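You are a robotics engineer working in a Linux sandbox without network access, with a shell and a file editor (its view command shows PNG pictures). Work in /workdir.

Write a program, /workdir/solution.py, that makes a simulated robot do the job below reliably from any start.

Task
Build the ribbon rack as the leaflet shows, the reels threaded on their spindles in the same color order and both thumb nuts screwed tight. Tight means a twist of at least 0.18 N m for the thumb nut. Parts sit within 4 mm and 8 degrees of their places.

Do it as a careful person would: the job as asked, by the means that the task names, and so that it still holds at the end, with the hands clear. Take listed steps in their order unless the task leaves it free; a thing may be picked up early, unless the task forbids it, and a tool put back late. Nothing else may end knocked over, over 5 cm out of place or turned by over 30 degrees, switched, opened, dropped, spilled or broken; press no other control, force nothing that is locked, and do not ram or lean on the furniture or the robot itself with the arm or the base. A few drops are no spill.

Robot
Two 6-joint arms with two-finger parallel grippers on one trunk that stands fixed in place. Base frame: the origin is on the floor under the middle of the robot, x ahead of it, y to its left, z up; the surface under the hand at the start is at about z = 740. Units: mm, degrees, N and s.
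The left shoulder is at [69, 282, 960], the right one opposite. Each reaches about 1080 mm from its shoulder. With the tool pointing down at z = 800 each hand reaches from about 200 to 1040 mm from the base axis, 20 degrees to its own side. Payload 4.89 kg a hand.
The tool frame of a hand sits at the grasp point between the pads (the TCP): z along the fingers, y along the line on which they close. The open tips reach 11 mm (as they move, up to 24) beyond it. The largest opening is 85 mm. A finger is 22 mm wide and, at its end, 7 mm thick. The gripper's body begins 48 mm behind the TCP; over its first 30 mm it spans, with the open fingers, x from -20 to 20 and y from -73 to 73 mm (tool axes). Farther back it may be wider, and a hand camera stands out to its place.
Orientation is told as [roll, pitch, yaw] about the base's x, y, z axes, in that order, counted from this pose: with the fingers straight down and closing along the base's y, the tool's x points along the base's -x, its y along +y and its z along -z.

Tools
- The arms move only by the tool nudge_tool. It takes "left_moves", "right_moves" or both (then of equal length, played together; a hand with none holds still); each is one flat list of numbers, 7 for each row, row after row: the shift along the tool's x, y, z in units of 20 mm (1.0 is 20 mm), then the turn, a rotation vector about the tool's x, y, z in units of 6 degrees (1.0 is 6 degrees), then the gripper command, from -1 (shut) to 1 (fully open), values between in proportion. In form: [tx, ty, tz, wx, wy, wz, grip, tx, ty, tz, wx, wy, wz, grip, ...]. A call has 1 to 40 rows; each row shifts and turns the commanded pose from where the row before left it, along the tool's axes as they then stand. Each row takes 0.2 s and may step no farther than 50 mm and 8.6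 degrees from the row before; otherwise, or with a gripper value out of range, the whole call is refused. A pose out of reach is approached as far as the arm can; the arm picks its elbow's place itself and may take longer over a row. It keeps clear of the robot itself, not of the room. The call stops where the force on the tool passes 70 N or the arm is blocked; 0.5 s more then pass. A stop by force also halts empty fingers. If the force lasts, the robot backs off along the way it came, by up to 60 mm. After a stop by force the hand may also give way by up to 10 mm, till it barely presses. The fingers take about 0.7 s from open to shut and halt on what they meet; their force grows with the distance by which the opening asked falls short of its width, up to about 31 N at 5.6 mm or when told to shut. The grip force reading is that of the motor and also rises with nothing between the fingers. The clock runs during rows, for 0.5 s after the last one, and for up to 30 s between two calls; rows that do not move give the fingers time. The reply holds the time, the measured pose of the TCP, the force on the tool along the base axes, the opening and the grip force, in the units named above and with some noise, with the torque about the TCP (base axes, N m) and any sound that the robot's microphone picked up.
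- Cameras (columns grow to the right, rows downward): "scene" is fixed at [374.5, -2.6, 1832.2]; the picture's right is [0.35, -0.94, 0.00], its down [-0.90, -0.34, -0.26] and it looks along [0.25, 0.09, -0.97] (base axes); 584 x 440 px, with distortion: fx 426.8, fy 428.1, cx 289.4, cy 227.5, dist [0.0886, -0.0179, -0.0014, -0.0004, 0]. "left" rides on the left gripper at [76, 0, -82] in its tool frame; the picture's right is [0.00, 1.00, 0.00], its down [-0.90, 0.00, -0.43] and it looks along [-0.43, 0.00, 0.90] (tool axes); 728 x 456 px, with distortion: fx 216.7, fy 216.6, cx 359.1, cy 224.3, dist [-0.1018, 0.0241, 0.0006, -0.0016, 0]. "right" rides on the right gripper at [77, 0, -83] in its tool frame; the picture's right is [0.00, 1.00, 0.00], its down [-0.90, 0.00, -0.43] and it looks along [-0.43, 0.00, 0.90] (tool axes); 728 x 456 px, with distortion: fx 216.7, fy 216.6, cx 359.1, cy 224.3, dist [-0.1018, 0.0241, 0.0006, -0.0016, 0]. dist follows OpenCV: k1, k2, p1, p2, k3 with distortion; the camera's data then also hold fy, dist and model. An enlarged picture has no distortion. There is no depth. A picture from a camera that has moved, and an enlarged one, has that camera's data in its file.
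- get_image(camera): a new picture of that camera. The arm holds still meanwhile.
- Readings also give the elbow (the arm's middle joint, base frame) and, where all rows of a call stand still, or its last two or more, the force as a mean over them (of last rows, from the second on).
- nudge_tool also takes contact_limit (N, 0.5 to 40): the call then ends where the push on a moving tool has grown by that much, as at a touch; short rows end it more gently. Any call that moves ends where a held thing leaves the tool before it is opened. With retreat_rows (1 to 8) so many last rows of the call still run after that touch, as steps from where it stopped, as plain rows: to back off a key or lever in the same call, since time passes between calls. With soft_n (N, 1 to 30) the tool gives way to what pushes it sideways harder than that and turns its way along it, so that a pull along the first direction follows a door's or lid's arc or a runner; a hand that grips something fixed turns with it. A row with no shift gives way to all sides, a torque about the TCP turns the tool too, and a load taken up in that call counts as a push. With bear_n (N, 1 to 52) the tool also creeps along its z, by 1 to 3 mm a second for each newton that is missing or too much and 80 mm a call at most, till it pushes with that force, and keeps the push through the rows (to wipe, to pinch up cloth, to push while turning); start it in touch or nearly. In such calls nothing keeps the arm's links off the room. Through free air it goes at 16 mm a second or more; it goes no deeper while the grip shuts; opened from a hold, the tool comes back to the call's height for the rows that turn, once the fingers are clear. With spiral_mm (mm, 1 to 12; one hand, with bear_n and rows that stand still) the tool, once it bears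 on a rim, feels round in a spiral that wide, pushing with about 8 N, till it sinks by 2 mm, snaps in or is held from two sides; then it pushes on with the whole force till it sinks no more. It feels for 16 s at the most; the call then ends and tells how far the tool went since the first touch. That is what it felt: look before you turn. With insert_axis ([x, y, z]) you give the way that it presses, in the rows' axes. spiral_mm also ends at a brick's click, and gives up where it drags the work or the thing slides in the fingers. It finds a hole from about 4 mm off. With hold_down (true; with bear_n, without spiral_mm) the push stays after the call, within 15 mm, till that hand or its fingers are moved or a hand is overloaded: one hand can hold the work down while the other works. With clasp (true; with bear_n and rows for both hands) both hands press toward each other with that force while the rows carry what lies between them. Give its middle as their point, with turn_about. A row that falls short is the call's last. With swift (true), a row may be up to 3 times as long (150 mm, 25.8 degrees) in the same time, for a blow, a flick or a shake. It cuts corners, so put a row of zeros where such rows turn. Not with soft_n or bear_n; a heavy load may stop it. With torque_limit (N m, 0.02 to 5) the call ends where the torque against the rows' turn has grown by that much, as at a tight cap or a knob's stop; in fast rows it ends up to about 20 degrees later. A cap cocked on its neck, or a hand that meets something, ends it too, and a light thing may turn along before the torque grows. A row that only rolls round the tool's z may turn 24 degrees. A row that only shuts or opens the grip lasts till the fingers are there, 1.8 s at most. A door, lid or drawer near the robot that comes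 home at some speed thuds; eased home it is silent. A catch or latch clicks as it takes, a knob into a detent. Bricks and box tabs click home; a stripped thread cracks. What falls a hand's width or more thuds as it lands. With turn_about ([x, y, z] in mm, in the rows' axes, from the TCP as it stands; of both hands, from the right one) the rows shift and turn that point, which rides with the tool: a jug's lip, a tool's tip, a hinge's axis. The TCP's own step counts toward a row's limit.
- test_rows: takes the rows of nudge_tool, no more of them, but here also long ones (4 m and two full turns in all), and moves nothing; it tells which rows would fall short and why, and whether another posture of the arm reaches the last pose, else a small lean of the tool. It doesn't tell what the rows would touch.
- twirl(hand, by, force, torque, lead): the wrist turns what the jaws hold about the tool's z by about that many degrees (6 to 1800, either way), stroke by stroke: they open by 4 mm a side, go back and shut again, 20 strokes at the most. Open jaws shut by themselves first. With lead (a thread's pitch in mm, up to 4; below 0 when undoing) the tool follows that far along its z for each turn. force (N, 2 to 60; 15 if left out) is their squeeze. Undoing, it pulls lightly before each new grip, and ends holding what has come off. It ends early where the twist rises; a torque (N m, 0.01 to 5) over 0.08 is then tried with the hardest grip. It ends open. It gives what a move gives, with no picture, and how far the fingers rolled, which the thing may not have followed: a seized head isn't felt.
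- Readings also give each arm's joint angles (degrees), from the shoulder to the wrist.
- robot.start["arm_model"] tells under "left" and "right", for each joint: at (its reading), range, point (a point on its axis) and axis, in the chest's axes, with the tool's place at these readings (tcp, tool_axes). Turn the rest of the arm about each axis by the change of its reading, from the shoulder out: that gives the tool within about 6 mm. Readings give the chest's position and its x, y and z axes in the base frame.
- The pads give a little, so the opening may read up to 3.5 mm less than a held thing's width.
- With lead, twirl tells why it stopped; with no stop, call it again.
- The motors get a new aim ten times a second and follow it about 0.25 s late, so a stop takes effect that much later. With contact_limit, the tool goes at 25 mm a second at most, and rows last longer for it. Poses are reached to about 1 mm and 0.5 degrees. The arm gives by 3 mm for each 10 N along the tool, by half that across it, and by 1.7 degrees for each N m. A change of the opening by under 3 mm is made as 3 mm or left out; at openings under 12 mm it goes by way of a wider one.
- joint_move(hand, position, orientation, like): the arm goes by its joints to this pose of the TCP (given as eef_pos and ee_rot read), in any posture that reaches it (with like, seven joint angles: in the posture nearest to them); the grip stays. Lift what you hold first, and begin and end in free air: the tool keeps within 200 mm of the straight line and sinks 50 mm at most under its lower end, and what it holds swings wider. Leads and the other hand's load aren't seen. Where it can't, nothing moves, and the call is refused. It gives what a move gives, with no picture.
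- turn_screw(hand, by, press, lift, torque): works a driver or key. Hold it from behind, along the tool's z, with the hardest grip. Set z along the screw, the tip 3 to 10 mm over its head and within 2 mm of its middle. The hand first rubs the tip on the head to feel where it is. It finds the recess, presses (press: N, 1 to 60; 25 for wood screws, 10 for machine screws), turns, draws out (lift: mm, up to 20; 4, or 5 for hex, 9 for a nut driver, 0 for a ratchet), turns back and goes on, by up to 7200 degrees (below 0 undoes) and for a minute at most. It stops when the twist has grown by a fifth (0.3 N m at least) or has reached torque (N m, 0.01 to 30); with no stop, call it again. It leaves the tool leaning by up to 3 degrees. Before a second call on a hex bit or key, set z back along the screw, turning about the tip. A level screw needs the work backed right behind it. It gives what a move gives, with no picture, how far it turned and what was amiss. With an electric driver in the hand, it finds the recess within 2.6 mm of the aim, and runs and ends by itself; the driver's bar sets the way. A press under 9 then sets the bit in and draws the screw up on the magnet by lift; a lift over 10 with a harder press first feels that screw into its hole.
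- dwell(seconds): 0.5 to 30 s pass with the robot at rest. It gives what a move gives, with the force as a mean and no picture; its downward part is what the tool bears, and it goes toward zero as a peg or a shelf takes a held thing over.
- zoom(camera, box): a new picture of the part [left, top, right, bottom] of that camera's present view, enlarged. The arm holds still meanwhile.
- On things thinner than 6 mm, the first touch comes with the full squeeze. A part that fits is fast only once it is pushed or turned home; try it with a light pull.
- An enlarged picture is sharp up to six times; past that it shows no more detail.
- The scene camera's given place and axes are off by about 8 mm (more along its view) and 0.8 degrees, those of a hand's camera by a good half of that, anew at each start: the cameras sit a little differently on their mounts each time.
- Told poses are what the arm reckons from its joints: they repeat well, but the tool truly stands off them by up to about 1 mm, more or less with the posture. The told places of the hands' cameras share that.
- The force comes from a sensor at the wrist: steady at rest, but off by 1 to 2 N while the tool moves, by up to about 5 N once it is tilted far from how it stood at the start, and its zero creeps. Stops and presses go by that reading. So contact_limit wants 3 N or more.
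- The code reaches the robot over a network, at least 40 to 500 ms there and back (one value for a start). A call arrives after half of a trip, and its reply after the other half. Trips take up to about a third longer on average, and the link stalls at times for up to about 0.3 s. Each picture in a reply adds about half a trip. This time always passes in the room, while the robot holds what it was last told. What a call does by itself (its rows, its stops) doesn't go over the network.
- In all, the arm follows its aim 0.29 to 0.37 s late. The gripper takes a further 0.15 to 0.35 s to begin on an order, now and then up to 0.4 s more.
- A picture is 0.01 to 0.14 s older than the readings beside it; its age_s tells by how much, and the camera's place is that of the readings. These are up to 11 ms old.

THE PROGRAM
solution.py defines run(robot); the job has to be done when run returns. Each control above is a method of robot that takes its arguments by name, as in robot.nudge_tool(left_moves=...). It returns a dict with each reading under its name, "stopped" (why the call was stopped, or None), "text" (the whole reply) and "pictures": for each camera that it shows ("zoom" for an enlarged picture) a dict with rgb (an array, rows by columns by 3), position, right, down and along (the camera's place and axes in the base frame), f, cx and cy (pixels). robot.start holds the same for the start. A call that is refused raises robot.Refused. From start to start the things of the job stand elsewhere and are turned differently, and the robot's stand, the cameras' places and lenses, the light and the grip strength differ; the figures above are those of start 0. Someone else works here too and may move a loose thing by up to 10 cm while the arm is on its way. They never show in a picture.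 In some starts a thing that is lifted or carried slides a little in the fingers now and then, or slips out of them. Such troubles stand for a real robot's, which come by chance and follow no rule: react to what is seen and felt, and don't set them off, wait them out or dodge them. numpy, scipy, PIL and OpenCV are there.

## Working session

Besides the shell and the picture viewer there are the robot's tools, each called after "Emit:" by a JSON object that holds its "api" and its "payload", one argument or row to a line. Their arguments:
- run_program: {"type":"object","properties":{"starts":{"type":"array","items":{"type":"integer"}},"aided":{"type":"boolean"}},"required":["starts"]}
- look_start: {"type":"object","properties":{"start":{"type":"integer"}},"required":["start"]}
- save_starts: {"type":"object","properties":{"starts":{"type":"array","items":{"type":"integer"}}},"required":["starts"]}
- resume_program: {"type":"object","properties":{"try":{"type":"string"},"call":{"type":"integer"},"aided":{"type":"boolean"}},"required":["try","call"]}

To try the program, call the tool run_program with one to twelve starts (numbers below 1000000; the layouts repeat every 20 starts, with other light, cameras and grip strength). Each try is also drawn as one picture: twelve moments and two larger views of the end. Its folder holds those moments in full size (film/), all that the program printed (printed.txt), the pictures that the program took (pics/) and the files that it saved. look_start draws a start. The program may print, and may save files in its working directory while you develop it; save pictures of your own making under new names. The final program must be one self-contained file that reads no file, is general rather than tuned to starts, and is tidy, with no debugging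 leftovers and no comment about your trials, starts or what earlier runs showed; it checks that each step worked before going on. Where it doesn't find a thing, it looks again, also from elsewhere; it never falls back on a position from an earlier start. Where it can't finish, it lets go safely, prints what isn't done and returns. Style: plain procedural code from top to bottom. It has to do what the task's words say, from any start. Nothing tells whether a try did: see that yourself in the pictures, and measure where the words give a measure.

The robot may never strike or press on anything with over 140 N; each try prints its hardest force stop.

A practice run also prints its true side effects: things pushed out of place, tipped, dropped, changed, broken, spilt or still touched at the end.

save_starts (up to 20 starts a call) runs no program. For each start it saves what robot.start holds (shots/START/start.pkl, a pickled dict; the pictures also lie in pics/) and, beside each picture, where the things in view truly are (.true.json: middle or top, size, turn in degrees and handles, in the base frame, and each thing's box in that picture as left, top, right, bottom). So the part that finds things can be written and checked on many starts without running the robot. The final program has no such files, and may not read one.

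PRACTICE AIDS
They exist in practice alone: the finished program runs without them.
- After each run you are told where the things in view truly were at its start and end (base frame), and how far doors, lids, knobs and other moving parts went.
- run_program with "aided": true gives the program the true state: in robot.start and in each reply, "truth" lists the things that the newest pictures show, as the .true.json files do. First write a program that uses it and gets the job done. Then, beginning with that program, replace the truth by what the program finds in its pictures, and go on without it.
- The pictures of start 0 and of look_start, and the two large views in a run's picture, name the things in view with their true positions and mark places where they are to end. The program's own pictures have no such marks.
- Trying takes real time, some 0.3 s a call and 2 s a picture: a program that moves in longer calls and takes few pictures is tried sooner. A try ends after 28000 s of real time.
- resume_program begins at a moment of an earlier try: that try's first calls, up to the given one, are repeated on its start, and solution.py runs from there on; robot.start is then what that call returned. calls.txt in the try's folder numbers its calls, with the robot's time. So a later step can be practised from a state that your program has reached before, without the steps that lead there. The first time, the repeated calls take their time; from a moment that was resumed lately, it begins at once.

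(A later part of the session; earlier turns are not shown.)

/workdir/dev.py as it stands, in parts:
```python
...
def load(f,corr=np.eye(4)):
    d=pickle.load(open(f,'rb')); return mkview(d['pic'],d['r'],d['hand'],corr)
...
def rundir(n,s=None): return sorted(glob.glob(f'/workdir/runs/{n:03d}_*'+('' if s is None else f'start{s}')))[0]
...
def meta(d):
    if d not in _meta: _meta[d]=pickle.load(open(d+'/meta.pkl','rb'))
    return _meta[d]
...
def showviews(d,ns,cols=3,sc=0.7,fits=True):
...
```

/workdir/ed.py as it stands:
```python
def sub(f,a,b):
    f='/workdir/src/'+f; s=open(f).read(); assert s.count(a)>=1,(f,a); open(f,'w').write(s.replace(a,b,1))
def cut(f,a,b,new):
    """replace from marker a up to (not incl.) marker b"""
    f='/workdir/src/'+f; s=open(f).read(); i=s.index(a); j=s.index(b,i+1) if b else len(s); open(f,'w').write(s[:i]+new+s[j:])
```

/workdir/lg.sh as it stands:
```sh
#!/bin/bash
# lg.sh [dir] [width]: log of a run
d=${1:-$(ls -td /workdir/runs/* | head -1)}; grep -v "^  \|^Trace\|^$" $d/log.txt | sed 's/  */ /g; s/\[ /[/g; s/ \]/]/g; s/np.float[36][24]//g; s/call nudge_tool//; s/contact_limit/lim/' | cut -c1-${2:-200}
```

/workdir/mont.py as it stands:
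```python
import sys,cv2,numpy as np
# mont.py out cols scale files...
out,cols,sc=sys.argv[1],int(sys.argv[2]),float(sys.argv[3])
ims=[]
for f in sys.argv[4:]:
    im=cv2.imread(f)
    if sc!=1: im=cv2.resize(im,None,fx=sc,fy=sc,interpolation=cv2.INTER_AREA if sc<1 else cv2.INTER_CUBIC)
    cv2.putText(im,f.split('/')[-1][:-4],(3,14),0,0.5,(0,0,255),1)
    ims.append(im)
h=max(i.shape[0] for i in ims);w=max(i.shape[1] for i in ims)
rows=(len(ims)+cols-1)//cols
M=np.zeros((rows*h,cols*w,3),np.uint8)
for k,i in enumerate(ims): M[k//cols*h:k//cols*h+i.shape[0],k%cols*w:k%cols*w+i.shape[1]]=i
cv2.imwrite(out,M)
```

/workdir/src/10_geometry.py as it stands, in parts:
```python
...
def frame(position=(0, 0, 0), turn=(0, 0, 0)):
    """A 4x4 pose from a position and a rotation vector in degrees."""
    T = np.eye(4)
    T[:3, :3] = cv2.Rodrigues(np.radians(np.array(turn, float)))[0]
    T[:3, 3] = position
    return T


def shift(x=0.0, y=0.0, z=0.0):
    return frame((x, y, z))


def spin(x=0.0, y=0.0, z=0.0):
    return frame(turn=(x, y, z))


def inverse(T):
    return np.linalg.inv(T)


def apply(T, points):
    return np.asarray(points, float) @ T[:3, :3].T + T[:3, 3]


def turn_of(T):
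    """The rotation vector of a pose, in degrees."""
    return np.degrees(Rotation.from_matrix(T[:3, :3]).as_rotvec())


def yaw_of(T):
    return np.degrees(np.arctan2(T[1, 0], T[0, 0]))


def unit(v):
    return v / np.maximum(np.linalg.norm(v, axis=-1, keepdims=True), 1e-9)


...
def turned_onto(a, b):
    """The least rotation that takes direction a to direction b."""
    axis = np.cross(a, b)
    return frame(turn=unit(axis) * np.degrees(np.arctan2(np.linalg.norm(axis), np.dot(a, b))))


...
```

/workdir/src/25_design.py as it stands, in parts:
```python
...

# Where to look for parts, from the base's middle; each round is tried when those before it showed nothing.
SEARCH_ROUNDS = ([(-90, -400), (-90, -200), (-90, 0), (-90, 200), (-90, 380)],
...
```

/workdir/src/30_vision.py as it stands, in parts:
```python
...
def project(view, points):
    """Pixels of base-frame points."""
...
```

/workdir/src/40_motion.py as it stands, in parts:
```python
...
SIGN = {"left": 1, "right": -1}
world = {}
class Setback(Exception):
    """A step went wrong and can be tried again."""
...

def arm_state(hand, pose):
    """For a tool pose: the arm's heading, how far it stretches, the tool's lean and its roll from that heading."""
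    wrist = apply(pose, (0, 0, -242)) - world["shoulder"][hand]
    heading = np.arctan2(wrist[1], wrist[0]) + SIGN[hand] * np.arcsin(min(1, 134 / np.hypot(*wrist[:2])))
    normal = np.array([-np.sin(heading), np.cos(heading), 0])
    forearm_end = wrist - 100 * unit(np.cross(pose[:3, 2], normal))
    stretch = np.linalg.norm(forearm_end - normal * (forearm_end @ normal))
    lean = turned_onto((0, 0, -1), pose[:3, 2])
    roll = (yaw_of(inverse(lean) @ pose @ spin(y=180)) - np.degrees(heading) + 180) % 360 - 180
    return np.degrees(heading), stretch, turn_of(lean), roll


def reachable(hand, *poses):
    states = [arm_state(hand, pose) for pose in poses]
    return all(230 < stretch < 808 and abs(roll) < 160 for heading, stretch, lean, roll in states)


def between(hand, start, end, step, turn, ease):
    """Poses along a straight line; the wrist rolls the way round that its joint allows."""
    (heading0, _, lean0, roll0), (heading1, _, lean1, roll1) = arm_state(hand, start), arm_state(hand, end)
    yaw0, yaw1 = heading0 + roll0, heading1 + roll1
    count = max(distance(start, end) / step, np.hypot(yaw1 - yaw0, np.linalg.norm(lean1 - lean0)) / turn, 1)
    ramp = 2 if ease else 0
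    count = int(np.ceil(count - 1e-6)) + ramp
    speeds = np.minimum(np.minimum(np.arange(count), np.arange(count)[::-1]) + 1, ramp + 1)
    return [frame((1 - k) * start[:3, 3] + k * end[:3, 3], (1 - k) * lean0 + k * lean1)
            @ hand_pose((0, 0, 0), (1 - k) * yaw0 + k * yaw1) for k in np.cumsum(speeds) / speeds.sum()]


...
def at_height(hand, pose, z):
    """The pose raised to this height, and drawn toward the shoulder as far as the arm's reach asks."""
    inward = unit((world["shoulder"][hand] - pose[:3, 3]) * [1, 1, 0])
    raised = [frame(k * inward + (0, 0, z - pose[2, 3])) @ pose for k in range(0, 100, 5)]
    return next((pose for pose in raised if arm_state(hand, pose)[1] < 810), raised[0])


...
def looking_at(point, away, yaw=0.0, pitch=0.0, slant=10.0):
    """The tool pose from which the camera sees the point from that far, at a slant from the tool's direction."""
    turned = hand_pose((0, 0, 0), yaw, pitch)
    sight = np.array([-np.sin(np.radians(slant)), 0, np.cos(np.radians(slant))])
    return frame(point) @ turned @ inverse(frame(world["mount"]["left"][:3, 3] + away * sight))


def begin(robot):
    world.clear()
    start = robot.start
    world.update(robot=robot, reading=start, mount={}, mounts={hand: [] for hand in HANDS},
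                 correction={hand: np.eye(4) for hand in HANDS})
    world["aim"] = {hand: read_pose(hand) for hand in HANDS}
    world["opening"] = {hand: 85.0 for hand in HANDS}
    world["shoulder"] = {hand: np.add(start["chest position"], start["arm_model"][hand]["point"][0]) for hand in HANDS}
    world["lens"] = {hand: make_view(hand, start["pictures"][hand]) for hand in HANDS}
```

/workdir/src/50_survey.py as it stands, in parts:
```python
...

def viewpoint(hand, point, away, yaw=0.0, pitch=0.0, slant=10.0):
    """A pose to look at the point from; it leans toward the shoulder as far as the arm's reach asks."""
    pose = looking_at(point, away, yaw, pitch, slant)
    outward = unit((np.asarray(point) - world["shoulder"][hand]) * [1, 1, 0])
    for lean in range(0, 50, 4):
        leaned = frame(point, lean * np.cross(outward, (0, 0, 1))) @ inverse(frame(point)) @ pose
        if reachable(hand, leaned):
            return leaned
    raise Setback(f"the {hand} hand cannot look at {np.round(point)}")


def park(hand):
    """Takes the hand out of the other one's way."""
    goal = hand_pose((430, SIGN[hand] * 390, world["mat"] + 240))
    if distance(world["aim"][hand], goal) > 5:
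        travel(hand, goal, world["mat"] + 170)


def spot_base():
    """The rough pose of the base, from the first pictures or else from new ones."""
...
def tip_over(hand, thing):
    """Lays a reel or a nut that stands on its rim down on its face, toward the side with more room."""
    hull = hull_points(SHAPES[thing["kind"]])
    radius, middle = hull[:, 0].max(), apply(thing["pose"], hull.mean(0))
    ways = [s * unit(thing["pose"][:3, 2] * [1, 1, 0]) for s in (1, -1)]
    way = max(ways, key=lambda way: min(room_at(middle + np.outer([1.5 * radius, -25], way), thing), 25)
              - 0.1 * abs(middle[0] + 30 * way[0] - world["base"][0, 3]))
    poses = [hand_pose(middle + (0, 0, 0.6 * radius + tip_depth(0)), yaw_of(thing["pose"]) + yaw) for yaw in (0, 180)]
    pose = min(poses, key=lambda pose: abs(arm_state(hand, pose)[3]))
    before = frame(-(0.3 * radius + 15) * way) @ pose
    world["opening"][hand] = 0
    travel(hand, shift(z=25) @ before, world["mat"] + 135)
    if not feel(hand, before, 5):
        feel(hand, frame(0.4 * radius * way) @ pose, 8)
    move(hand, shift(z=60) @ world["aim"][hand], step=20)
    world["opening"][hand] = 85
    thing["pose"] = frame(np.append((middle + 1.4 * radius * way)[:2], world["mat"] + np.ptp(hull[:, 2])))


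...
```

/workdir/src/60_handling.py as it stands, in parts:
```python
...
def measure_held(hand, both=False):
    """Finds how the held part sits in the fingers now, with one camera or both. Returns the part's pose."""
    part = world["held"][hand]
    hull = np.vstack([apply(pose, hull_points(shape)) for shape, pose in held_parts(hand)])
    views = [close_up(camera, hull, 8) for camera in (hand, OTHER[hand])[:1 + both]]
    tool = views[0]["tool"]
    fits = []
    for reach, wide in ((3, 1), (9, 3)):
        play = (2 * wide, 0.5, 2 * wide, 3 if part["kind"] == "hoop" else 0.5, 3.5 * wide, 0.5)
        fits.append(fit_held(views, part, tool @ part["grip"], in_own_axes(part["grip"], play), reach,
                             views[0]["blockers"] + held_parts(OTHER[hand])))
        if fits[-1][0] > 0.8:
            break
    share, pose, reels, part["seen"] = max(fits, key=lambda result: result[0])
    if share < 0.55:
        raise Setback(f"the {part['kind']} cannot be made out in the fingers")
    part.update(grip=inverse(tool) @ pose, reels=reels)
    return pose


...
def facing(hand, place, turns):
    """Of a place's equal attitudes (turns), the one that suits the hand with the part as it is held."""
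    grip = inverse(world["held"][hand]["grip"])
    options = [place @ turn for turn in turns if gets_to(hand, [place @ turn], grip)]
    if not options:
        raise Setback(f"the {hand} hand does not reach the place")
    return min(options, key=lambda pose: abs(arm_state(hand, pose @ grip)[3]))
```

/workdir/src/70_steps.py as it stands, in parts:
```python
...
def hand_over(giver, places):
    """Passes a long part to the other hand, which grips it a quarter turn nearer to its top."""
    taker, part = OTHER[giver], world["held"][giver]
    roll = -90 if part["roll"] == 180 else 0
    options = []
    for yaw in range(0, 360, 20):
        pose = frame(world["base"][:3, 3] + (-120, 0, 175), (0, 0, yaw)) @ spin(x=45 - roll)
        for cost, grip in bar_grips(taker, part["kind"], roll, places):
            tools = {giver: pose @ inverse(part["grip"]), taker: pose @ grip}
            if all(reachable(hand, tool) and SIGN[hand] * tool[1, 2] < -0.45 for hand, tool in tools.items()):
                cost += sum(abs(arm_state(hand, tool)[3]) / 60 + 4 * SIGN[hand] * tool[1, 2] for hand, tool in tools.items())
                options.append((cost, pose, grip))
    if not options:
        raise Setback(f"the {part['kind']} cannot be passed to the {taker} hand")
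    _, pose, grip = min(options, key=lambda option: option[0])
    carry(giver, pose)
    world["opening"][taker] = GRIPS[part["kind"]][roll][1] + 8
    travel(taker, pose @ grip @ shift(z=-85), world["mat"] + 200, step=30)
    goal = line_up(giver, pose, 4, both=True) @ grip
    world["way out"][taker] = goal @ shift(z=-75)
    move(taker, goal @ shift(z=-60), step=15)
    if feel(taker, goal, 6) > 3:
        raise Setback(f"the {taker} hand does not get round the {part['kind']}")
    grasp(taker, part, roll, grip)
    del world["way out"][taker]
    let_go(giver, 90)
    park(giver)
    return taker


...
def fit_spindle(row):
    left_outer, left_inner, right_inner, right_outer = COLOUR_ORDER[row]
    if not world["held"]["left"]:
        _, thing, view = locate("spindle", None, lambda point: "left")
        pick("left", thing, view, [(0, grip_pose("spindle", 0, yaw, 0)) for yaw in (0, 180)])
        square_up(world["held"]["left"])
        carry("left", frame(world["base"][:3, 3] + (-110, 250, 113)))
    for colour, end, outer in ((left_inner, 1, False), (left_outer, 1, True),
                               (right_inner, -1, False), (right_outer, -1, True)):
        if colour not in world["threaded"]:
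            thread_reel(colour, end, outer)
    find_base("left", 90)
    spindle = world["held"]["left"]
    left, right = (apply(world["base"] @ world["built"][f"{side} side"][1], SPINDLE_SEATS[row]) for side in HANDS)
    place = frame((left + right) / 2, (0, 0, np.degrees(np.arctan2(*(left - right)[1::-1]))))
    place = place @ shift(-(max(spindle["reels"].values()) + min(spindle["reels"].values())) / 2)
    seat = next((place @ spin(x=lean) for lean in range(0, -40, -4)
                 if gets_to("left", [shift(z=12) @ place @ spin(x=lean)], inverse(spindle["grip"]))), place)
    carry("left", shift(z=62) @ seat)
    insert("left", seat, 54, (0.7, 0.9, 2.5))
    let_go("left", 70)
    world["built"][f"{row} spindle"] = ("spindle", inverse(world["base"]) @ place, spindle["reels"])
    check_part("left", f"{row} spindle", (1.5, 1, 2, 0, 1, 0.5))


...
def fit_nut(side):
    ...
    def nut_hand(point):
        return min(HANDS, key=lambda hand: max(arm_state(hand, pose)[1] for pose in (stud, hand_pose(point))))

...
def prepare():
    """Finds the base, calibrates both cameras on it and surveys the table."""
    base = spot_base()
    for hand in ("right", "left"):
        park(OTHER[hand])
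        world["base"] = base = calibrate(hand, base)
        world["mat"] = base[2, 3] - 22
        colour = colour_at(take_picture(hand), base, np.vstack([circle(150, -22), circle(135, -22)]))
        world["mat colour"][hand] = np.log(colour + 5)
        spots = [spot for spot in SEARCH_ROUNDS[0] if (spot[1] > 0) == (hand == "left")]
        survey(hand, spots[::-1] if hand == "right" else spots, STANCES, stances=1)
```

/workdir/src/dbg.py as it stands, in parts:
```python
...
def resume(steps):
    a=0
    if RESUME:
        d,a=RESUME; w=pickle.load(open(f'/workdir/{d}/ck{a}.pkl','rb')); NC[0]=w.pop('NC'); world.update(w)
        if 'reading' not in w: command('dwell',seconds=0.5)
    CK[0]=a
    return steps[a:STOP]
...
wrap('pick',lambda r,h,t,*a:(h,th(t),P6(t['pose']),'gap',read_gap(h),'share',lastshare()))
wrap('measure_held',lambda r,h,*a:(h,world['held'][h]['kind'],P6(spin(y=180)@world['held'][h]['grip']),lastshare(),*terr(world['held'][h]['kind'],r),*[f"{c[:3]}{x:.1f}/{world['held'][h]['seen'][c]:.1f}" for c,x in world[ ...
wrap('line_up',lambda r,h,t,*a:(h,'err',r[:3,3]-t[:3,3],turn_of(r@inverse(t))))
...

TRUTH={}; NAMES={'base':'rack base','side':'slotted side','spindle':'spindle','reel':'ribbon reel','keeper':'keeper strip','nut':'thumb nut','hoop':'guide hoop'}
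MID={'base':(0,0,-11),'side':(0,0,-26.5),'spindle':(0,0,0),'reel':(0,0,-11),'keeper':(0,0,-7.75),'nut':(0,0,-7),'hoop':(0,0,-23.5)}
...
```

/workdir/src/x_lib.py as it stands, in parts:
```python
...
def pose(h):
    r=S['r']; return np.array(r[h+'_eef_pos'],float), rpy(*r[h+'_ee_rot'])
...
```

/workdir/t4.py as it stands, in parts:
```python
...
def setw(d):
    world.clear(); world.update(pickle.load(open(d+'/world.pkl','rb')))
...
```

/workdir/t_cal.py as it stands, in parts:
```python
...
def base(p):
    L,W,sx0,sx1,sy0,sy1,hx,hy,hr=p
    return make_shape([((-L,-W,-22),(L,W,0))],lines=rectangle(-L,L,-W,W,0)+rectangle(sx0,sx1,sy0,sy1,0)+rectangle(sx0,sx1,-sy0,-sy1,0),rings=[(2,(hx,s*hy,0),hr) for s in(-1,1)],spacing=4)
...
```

```bash
cd /workdir && ./lg.sh "" 600 | grep -v "examine\|lim': 6\|right reel\|find_base\|lim': 7" | awk '/prepare|twirl/{print;next}{print substr($0,1,140)}'
```

```text
[0 0s] === step 0 prepare []
[13 25s] calibrate right [1.57 -1.18 -3.94 -0.3 -0.09 0.6] [785.79 -99. 769.67 0. 0. 0.19]
[33 70s] calibrate left [5.09 5.21 3.56 -0.28 -0.03 -0.13] [785.69 -99.29 769.82 0. 0. 0.08]
[38 81s] prepare reel/purple@671,-522,770 t0 0.93 reel/orange@616,-70,770 t0 0.89 nut@654,-305,786 t4 0.93 hoop@635,84,798 t0 0.93 reel/yellow@750,-371,770 t0 0.82 reel/blue@574,-406,771 t11 0.79 keeper@721,94,763 t0 0.88 reel/pink@746,-243,770 t0 0.77 hoop@839,286,798 t0 0.82 spindle@815,236,765 t0 0.80 reel/green@872,-250,770 t0 0.68 reel/black@803,-542,762 t0 0.67 side@826,55,820 t0 0.76 nut@658,-212,759 t4 0.75 side@827,115,812 t0 0.73 nut@651,-306,762 t0 0.70 hoop@794,462,798 t0 0.61 keeper@563,238,755 t0 0.58
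[38 81s] === step 1 fit_side ['right']
[46 101s] pick left side@826,56,820 t0 0.84 [825.57 55.74 819.94 0.24 0.05 -0.] gap 16.0 share 0.88
[52 111s] measure_held left side [6.53 0.14 1.66 0.03 14.46 0.09] 0.82 TE [0.5 0.5 1.7]
[54 114s] measure_held left side [6.12 0.07 -0.44 -0.08 14.1 0.04] 0.92 TE [0.4 0.1 -0.4]
[56 116s] measure_held left side [6.32 0.11 -0.29 -0.13 14.34 0.06] 0.86 TE [0.7 0.9 0.]
[56 116s] line_up left err [-0.4 0.14 -0.54] [0.15 0.07 -0.07]
[57 121s]  left {'lim': 5.0} [792.9, -168.6, 823.1] F [0.0, 1.2, 3.3] M [-0.13, -0.02, -0.03] gap 16.0 | 
[57 121s] lower high 0.16
[63 129s] check_part right side [12.2 -68.61 55.63 -0.03 0.19 -0.25] 0.85 TE [-0.2 1.1 2.2]
[63 129s] === step 2 fit_side ['left']
[71 144s] pick left side@826,116,820 t0 0.83 [825.83 115.76 819.88 -0.09 0.03 0.05] gap 16.0 share 0.89
[76 153s] measure_held left side [-0.03 0.14 7.61 -0.06 0.13 -0.27] 0.91 TE [1. 0.8 -1.1]
[78 155s] measure_held left side [-0.02 0.19 7.65 -0.1 0.17 -0.17] 0.9 TE [1.3 0.7 -0.4]
[80 158s] measure_held left side [-0.06 0.19 7.71 -0.11 0.18 -0.17] 0.89 TE [1.3 1. -0.4]
[82 160s] measure_held left side [-0.02 0.16 7.68 -0.09 0.2 -0.17] 0.88 TE [1.1 0.9 -0.3]
[82 160s] line_up left err [0.32 -0.05 0.3] [0.03 0.38 0.07]
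[83 165s]  left {'lim': 5.0} [799.3, -30.5, 815.7] F [0.0, -0.2, 3.4] M [0.08, -0.09, 0.0] gap 16.0 | 
[83 165s] lower high -0.5
[89 173s] check_part left side [13.73 68.74 53.84 -0.36 0.05 0.15] 0.84 TE [1.2 0.5 0.3]
[89 173s] === step 3 fit_spindle ['back']
[97 188s] pick left spindle@816,237,768 t1 0.88 [815.85 236.81 767.51 0. -0.76 0.02] gap 17.2 share 0.96
[110 218s] measure_held left spindle [0.17 -0.02 -12.94 0.1 0.18 -0.07] 0.77 TE [0.3 -0.1 0.]
[110 218s] line_up left err [-0.23 1.04 1.53] [-0.22 -0.01 -0.08]
[119 233s] measure_held left spindle [0.12 -0.35 -12.66 0.1 -0.25 -0.39] 0.85 TE [0.1 -0.2 0.3] pur31.8/0.9
[132 259s] measure_held left spindle [0.11 -0.37 -12.84 0.1 -0.22 -0.4] 0.88 TE [0.4 0.1 0.8] pur32.0/1.0
[132 259s] line_up left err [-0.09 1.17 1.84] [0.01 -0.26 0.09]
[138 270s]  right {'lim': 4} [646.5, -99.4, 890.9] F [-0.1, -5.3, -2.1] M [0.33, -0.15, 0.46] gap 56.8 | 
[142 275s] measure_held left spindle [0.09 -0.5 -12.83 0.1 -0.17 -0.56] 0.9 TE [0.3 0.2 0.7] pur25.0/0.9 blu47.4/1.0
[156 310s] measure_held left spindle [-0.02 0.49 -12.68 0.1 0.23 0.26] 0.87 TE [-0.3 0.9 0.6] pur24.8/0.9 blu48.0/0.9
[159 312s] measure_held left spindle [0.07 0.72 -12.55 0.1 0.07 0.54] 0.85 TE [0.4 0.9 0.7] pur24.7/0.9 blu49.0/1.0
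[159 312s] line_up left err [-0.14 -0. 0.12] [0.24 0.15 0.29]
[168 328s] measure_held left spindle [0.13 0.93 -12.29 0.1 0.29 0.48] 0.86 TE [-0.8 1.1 0.6] pur24.2/0.9 blu49.0/1.0 pin-32.1/0.9
[172 340s]  right {} [807.0, -531.5, 878.0] F [-0.6, -0.9, -0.5] M [0.18, -0.09, -0.05] gap 85.2 | the right forearm leant on something, up 
[172 340s] SETBACK the right hand did not get there: stopped in row 11 (right hand): the arm was blocked; the commanded pose is now the meas
[173 341s]  right {} [807.0, -530.7, 878.4] F [-0.2, -1.1, -0.3] M [0.21, -0.04, -0.02] gap 85.2 | hardest press of base, trunk or arm so fa
[174 344s]  right {} [873.5, -563.6, 835.7] F [-0.4, -0.6, 0.4] M [0.1, -0.07, 0.01] gap 85.2 | hardest press of base, trunk or arm so far: 
[176 348s]  right {} [805.1, -536.8, 866.5] F [-0.2, -0.6, -0.1] M [0.14, -0.03, -0.01] gap 85.2 | the right forearm leant on something, up 
[176 348s] SETBACK the right hand did not get there: stopped in row 13 (right hand): the arm was blocked; the commanded pose is now the meas
[177 350s]  right {} [805.2, -536.5, 866.6] F [0.0, -0.8, -0.3] M [0.18, 0.0, -0.02] gap 85.2 | hardest press of base, trunk or arm so far: 
[178 351s]  right {} [805.0, -536.4, 882.6] F [-0.5, -0.6, -0.8] M [0.16, -0.06, -0.03] gap 85.2 | hardest press of base, trunk or arm so fa
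[179 354s]  right {} [872.4, -563.8, 833.0] F [0.0, -0.4, 0.5] M [0.08, -0.02, 0.01] gap 85.2 | hardest press of base, trunk or arm so far: 
[181 358s]  right {} [806.0, -547.0, 862.8] F [-0.1, -0.4, 0.1] M [0.09, -0.02, 0.01] gap 85.2 | the right forearm leant on something, up to
[181 358s] SETBACK the right hand did not get there: stopped in row 13 (right hand): the arm was blocked; the commanded pose is now the meas
[182 359s]  right {} [806.2, -547.1, 862.9] F [-0.3, -0.2, 0.2] M [0.07, -0.07, 0.01] gap 85.2 | the right forearm leant on something, up to
[183 361s]  right {} [806.1, -546.9, 882.8] F [-0.6, -0.5, -0.5] M [0.12, -0.06, -0.02] gap 85.2 | the right forearm leant on something, up 
[184 363s]  right {} [873.8, -565.8, 833.7] F [-0.5, 0.0, 0.7] M [0.02, -0.1, 0.01] gap 85.2 | the right forearm leant on something, up to 1
[186 368s]  right {} [807.6, -535.7, 872.1] F [-0.3, -0.7, -0.1] M [0.15, -0.05, -0.01] gap 85.2 | the right forearm leant on something, up 
[186 368s] SETBACK the right hand did not get there: stopped in row 12 (right hand): the arm was blocked (forearm on something outside); the
[187 369s]  right {} [807.8, -535.5, 872.1] F [-0.8, -1.1, -0.3] M [0.2, -0.12, -0.05] gap 85.2 | hardest press of base, trunk or arm so far
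[188 371s]  right {} [807.7, -535.5, 883.0] F [-0.5, -0.9, 0.0] M [0.16, -0.08, -0.03] gap 85.2 | hardest press of base, trunk or arm so far
[189 373s]  right {} [873.0, -564.1, 833.5] F [-0.2, -0.3, 1.0] M [0.05, -0.05, 0.01] gap 85.2 | hardest press of base, trunk or arm so far:
[191 377s]  right {} [806.4, -548.1, 869.0] F [-0.6, 0.4, -0.4] M [0.03, -0.09, 0.0] gap 85.2 | the right forearm leant on something, up to 
[191 377s] SETBACK the right hand did not get there: stopped in row 12 (right hand): the arm was blocked; the commanded pose is now the meas
[192 378s]  right {} [806.7, -548.2, 869.1] F [-0.7, -0.6, 0.1] M [0.11, -0.11, -0.02] gap 85.2 | the right forearm leant on something, up t
[193 380s]  right {} [806.6, -548.0, 882.5] F [-0.5, -0.7, -0.5] M [0.15, -0.05, -0.03] gap 85.2 | the right forearm leant on something, up 
[193 380s] real time 232.93049478530884
[193 380s] === step 4 run end
```

```bash
cd /workdir && grep -m3 "leant\|hardest" runs/014_start3/log.txt | cut -c100-520; grep "^\[17[0-9].*examine" runs/014_start3/log.txt | cut -c1-200; python3 - <<'E'
import pickle,numpy as np
np.set_printoptions(precision=1,suppress=True,linewidth=200)
s=pickle.load(open('shots/3/start.pkl','rb'))
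a=s['arm_model']['right']
for k in a: print(k,np.array(a[k]).round(2).tolist())
E
python3 mont.py v/m.png 2 1 runs/014_start3/film/1[01]*.png
```

```text
0.05] gap 85.2 | the right forearm leant on something, up to 72 N / hardest press of base, trunk or arm so far: 68 N / stops so far: 1 / stopped in row 11 (right hand): the arm was blocked
0.02] gap 85.2 | hardest press of base, trunk or arm so far: 68 N / stops so far: 1
1] gap 85.2 | hardest press of base, trunk or arm so far: 68 N / stops so far: 1
[171 336s] examine right reel/black@803,-542,762 t0 0.67 -> ('reel/black@800,-541,768 t13 0.95', 0.98, 'TE', '[ 1.6 -0.   0.3]')
[175 344s] examine right reel/black@800,-541,768 t13 0.95 -> ('reel/black@800,-541,767 t10 0.94', 0.96, 'TE', '[ 1.  -0.3 -1.2]')
at [-25.15, -3.04, 0.0, 104.89, 101.92, 90.0, -25.19]
range [[-170.0, 170.0], [-95.0, 112.0], [0.0, 0.0], [2.0, 164.0], [-66.0, 273.0], [-170.0, 170.0], [-175.0, 175.0]]
point [[60.0, -420.0, 0.0], [118.7, -295.1, 0.0], [118.7, -295.1, 0.0], [42.6, -404.1, 424.4], [389.8, -567.1, 343.9], [443.8, -452.2, 343.9], [534.4, -494.7, 244.0]]
axis [[0.0, 0.0, 1.0], [0.42, 0.91, 0.0], [0.0, 0.0, 0.0], [0.42, 0.91, 0.0], [-0.42, -0.91, 0.0], [-0.91, 0.42, -0.0], [0.0, -0.0, -1.0]]Traceback (most recent call last):
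  File "<stdin>", line 5, in <module>
numpy._core._exceptions._UFuncOutputCastingError: Cannot cast ufunc 'multiply' output from dtype('float64') to dtype('bool') with casting rule 'same_kind'
```

View /workdir/v/m.png

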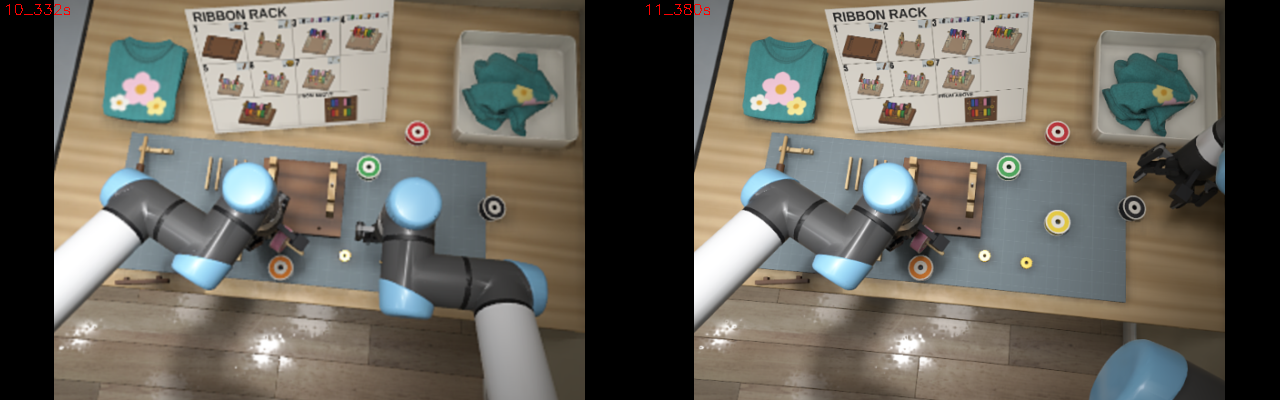

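```bash
cd /workdir && cat > t5.py <<'E'
from t4 import *
d=rundir(14); setw(d)
def elbow_end(hand,pose):
    wrist = apply(pose, (0, 0, -242)) - world["shoulder"][hand]
    heading = np.arctan2(wrist[1], wrist[0]) + SIGN[hand] * np.arcsin(min(1, 134 / np.hypot(*wrist[:2])))
    normal = np.array([-np.sin(heading), np.cos(heading), 0])
    fe = wrist - 100 * unit(np.cross(pose[:3, 2], normal))
    return world["shoulder"][hand]+fe - normal * (fe @ normal), np.degrees(heading)
print(world['aim']['right'][:3,3],elbow_end('right',world['aim']['right']),world['aim']['right'][:3,2])
r=pickle.load(open(d+'/ck4.pkl','rb'))['reading']; print(r['right_joint angles'],r['right_elbow'])
for m in meta(d):
    if m[0]=='truth' and m[1] in(141,142,155,156,158,159,167,168):
        t=m[2]; sp=[x for x in t if x['name']=='spindle' and x['centre'][2]>800]
        if sp: print(m[1],[(round(float(np.linalg.norm(np.subtract(x['centre'],sp[0]['centre']))),1)) for x in t if x['name']=='ribbon reel' and x['centre'][2]>800])
n=[x for m in meta(d) if m[0]=='truth' for x in m[2] if x['name']=='thumb nut']; print(n[-1])
for m in meta(d):
    if m[0]=='view' and m[1]>0 and m[2]['f']>300:
        v=m[2]
        for c in ((657,-211,762),(650,-306,762)):
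            p=project(v,np.array([c],float))[0]; z=apply(inverse(v['pose']),c)[2]
            if 20<p[0]<708 and 20<p[1]<436 and z>0 and v['f']/z>1.6: print(m[1],c,round(v['f']/z,1),end='; ')
E
python3 t5.py
```

```text
[ 806.4  -548.1   882.82] (array([ 724.26, -706.21, 1140.68]), np.float64(-23.31377337527936)) [-0.24  0.3  -0.92]
[-23.3, 52.9, 0.0, 48.3, 81.3, 79.6, 3.3] [374.0, -548.0, 1215.9]
141 [47.0, 25.1]
142 [47.0, 25.1]
155 [47.1, 25.1, 170.5]
156 [47.1, 25.1, 170.5]
158 [47.5, 25.6, 169.9]
159 [47.5, 25.6, 169.9]
167 [47.1, 25.1, 32.0]
168 [47.1, 25.1, 32.0]Traceback (most recent call last):
  File "/workdir/t5.py", line 15, in <module>
    n=[x for m in meta(d) if m[0]=='truth' for x in m[2] if x['name']=='thumb nut']; print(n[-1])
                                                                                           ~^^^^
IndexError: list index out of range
```

```bash
cd /workdir && python3 - <<'E'
from ed import *
cut('40_motion.py','def arm_state','def between','''def arm_state(hand, pose):
    """For a tool pose: the arm's heading, its forearm's end from the shoulder, the tool's lean and its roll."""
    wrist = apply(pose, (0, 0, -242)) - world["shoulder"][hand]
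    heading = np.arctan2(wrist[1], wrist[0]) + SIGN[hand] * np.arcsin(min(1, 134 / np.hypot(*wrist[:2])))
    normal = np.array([-np.sin(heading), np.cos(heading), 0])
    forearm = wrist - 100 * unit(np.cross(pose[:3, 2], normal))
    lean = turned_onto((0, 0, -1), pose[:3, 2])
    roll = (yaw_of(inverse(lean) @ pose @ spin(y=180)) - np.degrees(heading) + 180) % 360 - 180
    return np.degrees(heading), forearm - normal * (forearm @ normal), turn_of(lean), roll


def stretch(hand, pose):
    return np.linalg.norm(arm_state(hand, pose)[1])


def wrist_roll(hand, pose):
    return abs(arm_state(hand, pose)[3])


def reachable(hand, *poses):
    """Whether the arm gets to all these poses, with its forearm clear of the wall on the right."""
    return all(230 < np.linalg.norm(forearm) < 808 and abs(roll) < 160
               and world["shoulder"][hand][1] + forearm[1] > world["fence"]
               for _, forearm, _, roll in (arm_state(hand, pose) for pose in poses))


''')
sub('40_motion.py','arm_state(hand, pose)[1] < 810','stretch(hand, pose) < 810')
sub('40_motion.py','mount={}, ','mount={}, fence=-np.inf, ')
import re,glob
for f in glob.glob('src/[5-7]*.py'):
    s=open(f).read()
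    s=s.replace('abs(arm_state(hand, pose)[3])','wrist_roll(hand, pose)').replace('abs(arm_state(hand, pose @ grip)[3])','wrist_roll(hand, pose @ grip)').replace('abs(arm_state(hand, tool)[3])','wrist_roll(hand, tool)').replace('arm_state(hand, pose)[1] for','stretch(hand, pose) for')
    open(f,'w').write(s)
sub('70_steps.py','''    base = spot_base()
''','''    base = spot_base()
    world["fence"] = base[1, 3] - ELBOW_ROOM
''')
sub('25_design.py','# Where to look','''# How far to the right of the base's middle a forearm may go without nearing the wall.
ELBOW_ROOM = 570

# Where to look''')
cut('50_survey.py','def viewpoint','def park','''def viewpoint(hand, point, away, yaw=0.0, pitch=0.0, slant=10.0):
    """A pose to look at the point from; it leans toward the shoulder or off the wall as far as the arm needs."""
    pose = looking_at(point, away, yaw, pitch, slant)
    outward = unit((np.asarray(point) - world["shoulder"][hand]) * [1, 1, 0])
    for lean in range(0, 50, 4):
        for way in (outward, (0, -1, 0), unit(outward - (0, 1, 0))):
            leaned = frame(point, lean * np.cross(way, (0, 0, 1))) @ inverse(frame(point)) @ pose
            if reachable(hand, leaned):
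                return leaned
    raise Setback(f"the {hand} hand cannot look at {np.round(point)}")


''')
sub('60_handling.py','''    part.update(grip=inverse(tool) @ pose, reels=reels)
''','''    part.update(grip=inverse(tool) @ pose, found=reels)
''')
sub('dbg.py',"world['held'][h]['reels'].items()","world['held'][h]['found'].items()")
sub('dbg.py',"        if 'reading' not in w","        world.setdefault('fence',world['base'][1,3]-ELBOW_ROOM)\n        if 'reading' not in w")
sub('70_steps.py','''    place = place @ shift(-(max(spindle["reels"].values()) + min(spindle["reels"].values())) / 2)
''','')
E
./build.sh "RESUME=('runs/014_start3',3)"
```

```text
(no output)
```

Emit:
{"api": "resume_program", "payload": {
  "try": "014_start3",
  "call": 89,
  "aided": true
}}

```text
start 3: the program ran to its end; ended at 501 s after 158 calls; force stops 0; side effects: ribbon spindle is still touched; picture: runs/015_start3/film.png
truly, at the start (base frame, mm): rack base middle [785.0, -100.0, 759.0], turned -90.0 degrees; slotted side middle [825.0, 55.0, 793.0], turned -90.0 degrees; keeper strip middle [563.0, 238.0, 748.0], turned 8.0 degrees; slotted side middle [825.0, 115.0, 793.0], turned -90.0 degrees; keeper strip middle [720.0, 94.0, 756.0], turned -154.0 degrees; spindle middle [815.0, 236.0, 765.0], turned 90.0 degrees; ribbon reel middle [973.0, -362.0, 751.0], turned -146.0 degrees; ribbon reel middle [616.0, -70.0, 759.0], turned -24.0 degrees; ribbon reel middle [749.0, -371.0, 759.0], turned 31.0 degrees; ribbon reel middle [871.0, -251.0, 759.0], turned 104.0 degrees; spindle middle [815.0, 286.0, 765.0], turned 90.0 degrees; ribbon reel middle [574.0, -407.0, 757.0], turned -71.0 degrees; ribbon reel middle [670.0, -523.0, 759.0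], turned 122.0 degrees; ribbon reel middle [746.0, -244.0, 759.0], turned 12.0 degrees; ribbon reel middle [799.0, -539.0, 757.0], turned 101.0 degrees; guide hoop middle [635.0, 85.0, 774.0], turned -90.0 degrees
truly, at the end (base frame, mm): rack base middle [784.0, -100.0, 759.0], turned -90.0 degrees; slotted side middle [798.0, -168.0, 797.0], turned -90.0 degrees; keeper strip middle [563.0, 238.0, 748.0], turned 8.0 degrees; slotted side middle [797.0, -31.0, 797.0], turned -90.0 degrees; keeper strip middle [719.0, 94.0, 756.0], turned -154.0 degrees; spindle middle [677.0, 570.0, 884.0], turned 150.0 degrees; ribbon reel middle [973.0, -362.0, 751.0], turned -146.0 degrees; ribbon reel middle [615.0, -70.0, 759.0], turned -24.0 degrees; ribbon reel middle [749.0, -371.0, 759.0], turned 31.0 degrees; ribbon reel middle [871.0, -250.0, 759.0], turned 104.0 degrees; spindle middle [813.0, 286.0, 765.0], turned 90.0 degrees; ribbon reel middle [700.0, 611.0, 883.0], turned 150.0 degrees; ribbon reel middle [689.0, 592.0, 883.0], turned -29.0 degrees; ribbon reel middle [660.0, 542.0, 883.0], turned 150.0 degrees; ribbon reel middle [657.0, -137.0, 759.0], turned 135.0 degrees; guide hoop middle [632.0, 85.0, 775.0], turned -90.0 degrees
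```

```bash
cd /workdir && ./lg.sh "" 600 | grep -v "examine right reel\|lim': 6\|right reel\|find_base\|lim': 7\|measure_held left spindle\|line_up" | awk '/prepare|twirl/{print;next}{print substr($0,1,140)}' | head -90
```

```text
[89 173s] === step 3 fit_spindle ['back']
[91 176s] examine left spindle@815,236,765 t0 0.80 -> ('spindle@816,237,765 t0 0.86', 0.84, 'TE', '[0.6 0.6 0.1]')
[97 188s] pick left spindle@816,237,765 t0 0.86 [815.59 236.59 765.09 0. 0.14 -0.02] gap 17.2 share 0.97
[138 271s]  right {'lim': 4} [646.5, -99.6, 889.8] F [1.8, -2.2, -1.8] M [0.27, -0.11, 0.39] gap 56.8 | stopped in row 7 (right hand): touch
[179 355s]  right {} [615.9, -159.2, 889.4] F [2.3, -2.2, -1.5] M [0.29, -0.1, 0.46] gap 0.4 | heard: thud / stopped in row 7 (right hand): 
[179 355s] SETBACK the reel slipped out of the right hand
[188 375s]  right {'lim': 5} [627.2, -188.1, 816.6] F [0.1, 0.0, 0.5] M [-0.01, 0.02, 0.0] gap 0.0 | 
[189 377s]  right {'lim': 8} [644.6, -158.9, 816.9] F [0.1, -0.5, 0.0] M [0.05, 0.01, 0.0] gap 0.0 | 
[207 423s]  right {'lim': 5} [659.0, 117.6, 818.9] F [0.5, 0.2, 0.6] M [-0.03, 0.09, 0.01] gap 0.0 | 
[208 426s]  right {'lim': 8} [637.0, 117.1, 820.1] F [2.5, 0.2, 1.7] M [-0.04, 0.06, -0.01] gap 0.0 | stopped in row 9 (right hand): touch; 
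[212 435s]  right {} [812.4, 98.4, 858.7] F [0.2, -0.3, 0.1] M [0.04, 0.04, 0.01] gap 0.0 | right hand out of reach, approached as far as th
[212 435s] SHORT right 12 [823.45 105.14 841.95 0. -0. 0.22] [812.4 98.4 858.7 -0. 0.2 0.1] [26.1, 79.3, 0.0, 1.6, 80.7, 89.9, 26.0]
[212 435s] SETBACK the right hand did not get there: it fell short
[221 450s]  right {'lim': 5} [808.8, 86.3, 820.3] F [0.4, 0.2, -0.1] M [-0.02, 0.08, 0.01] gap 0.0 | 
[222 453s]  right {'lim': 8} [807.5, 119.3, 820.1] F [0.6, -0.2, -0.2] M [0.02, 0.08, -0.01] gap 0.0 | 
[223 454s]  right {} [806.6, 119.3, 826.6] F [0.5, -0.1, 0.1] M [0.03, 0.08, -0.01] gap 0.0 | right hand out of reach, approached as far as 
[223 454s] SHORT right 6 [808.97 121.41 880.3 0. -0. 0.24] [806.6 119.3 826.6 0.2 -0.3 0.6] [27.5, 81.6, 0.0, 1.6, 83.6, 89.9, 26.8]
[223 454s] SETBACK the right hand did not get there: it fell short
[229 465s]  right {'lim': 5} [807.7, 105.1, 820.7] F [0.3, 0.1, 0.8] M [-0.01, 0.05, 0.01] gap 0.0 | 
[230 467s]  right {'lim': 8} [806.8, 119.3, 820.1] F [1.0, 0.1, -0.1] M [-0.01, 0.14, 0.0] gap 0.0 | right hand out of reach, approached as 
[230 467s] SHORT right 9 [807.84 139.65 820.5 0. -0. 0.21] [806.8 119.3 820.1 0.2 0. 0.1] [27.4, 82.3, 0.0, 1.2, 83.6, 89.8, 27.3]
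[231 468s]  right {} [805.2, 117.7, 849.9] F [0.6, 0.4, -0.2] M [-0.06, 0.08, -0.01] gap 0.0 | right hand out of reach, approached as far as
[231 468s] SHORT right 6 [806.8 119.3 880.1 0.2 0. 0.1] [805.2 117.7 849.9 0.3 -0.6 0.1] [27.4, 79.9, 0.0, 1.9, 82.4, 90.0, 27.3]
[231 468s] SETBACK the right hand did not get there: it fell short
[237 480s]  right {'lim': 5} [810.4, 97.4, 820.4] F [0.4, -0.1, 0.7] M [0.01, 0.06, 0.01] gap 0.0 | 
[238 482s]  right {'lim': 8} [810.6, 64.3, 820.1] F [0.2, 0.0, -0.3] M [0.0, 0.06, 0.0] gap 0.0 | 
[243 494s]  right {'lim': 5} [807.5, 88.3, 821.9] F [0.4, -0.4, 1.1] M [0.05, 0.06, 0.0] gap 0.0 | 
[244 496s]  right {'lim': 8} [805.7, 121.6, 821.7] F [0.6, -0.5, 0.5] M [0.08, 0.08, 0.0] gap 0.0 | 
[245 497s]  right {} [805.7, 121.5, 821.9] F [1.0, -0.5, 0.2] M [0.08, 0.14, 0.0] gap 0.0 | right hand out of reach, approached as far as th
[245 497s] SHORT right 6 [807.65 122.82 882.6 -0. -0. -0.1] [805.7 121.5 821.9 0.4 -0.1 -0.1] [27.5, 82.2, 0.0, 1.1, 83.6, 89.7, 27.7]
[245 497s] SETBACK the right hand did not get there: it fell short
[247 501s] real time 385.93555068969727
[247 501s] === step 4 run end
```

```bash
cd /workdir && ./lg.sh "" 150 | grep "examine" | tail -n 13 | head -8; python3 - <<'E'
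from dev import *
d=rundir(15)
ns=[m[1] for m in meta(d) if m[0]=='view' and 179<m[1]<207]; print(ns)
showviews(d,ns[:6]+ns[-3:],3,0.65)
E
```

```text
[100 196s] examine right reel/purple@671,-522,770 t0 0.93 -> ('reel/purple@672,-522,770 t0 0.98', 1.0, 'TE', '[1.6 0.5 0.]')
[122 240s] examine right reel/blue@574,-406,771 t11 0.79 -> ('reel/blue@573,-406,768 t12 0.90', 0.92, 'TE', '[1.3 0.6 -0.2]')
[146 284s] examine right reel/pink@746,-243,770 t0 0.77 -> ('reel/pink@747,-243,770 t0 0.97', 1.0, 'TE', '[1.1 0.9 -0.]')
[168 333s] examine right reel/black@803,-542,762 t0 0.67 -> ('reel/black@801,-541,766 t10 0.93', 0.97, 'TE', '[1.3 -0.5 -1.4]')
[184 364s] examine right reel/black@617,-157,768 t13 0.93 -> None
[186 368s] examine right reel@644,-159,776 t91 0.85 -> ('reel@645,-159,776 t90 0.90', 0.96, 'TE', '[1.1 0.2 0.1]')
[205 416s] examine right reel@650,100,776 t95 0.86 -> ('reel@647,117,778 t89 0.76', 0.84, 'TE', '[19.5 187.2 19.]')
[211 432s] examine right reel@825,100,776 t90 0.79 -> ('reel@823,93,776 t90 0.82', 0.89, 'TE', '[208.5 151.7 16.8]')
[183, 184, 186, 192, 194, 197, 200, 203, 205]
```

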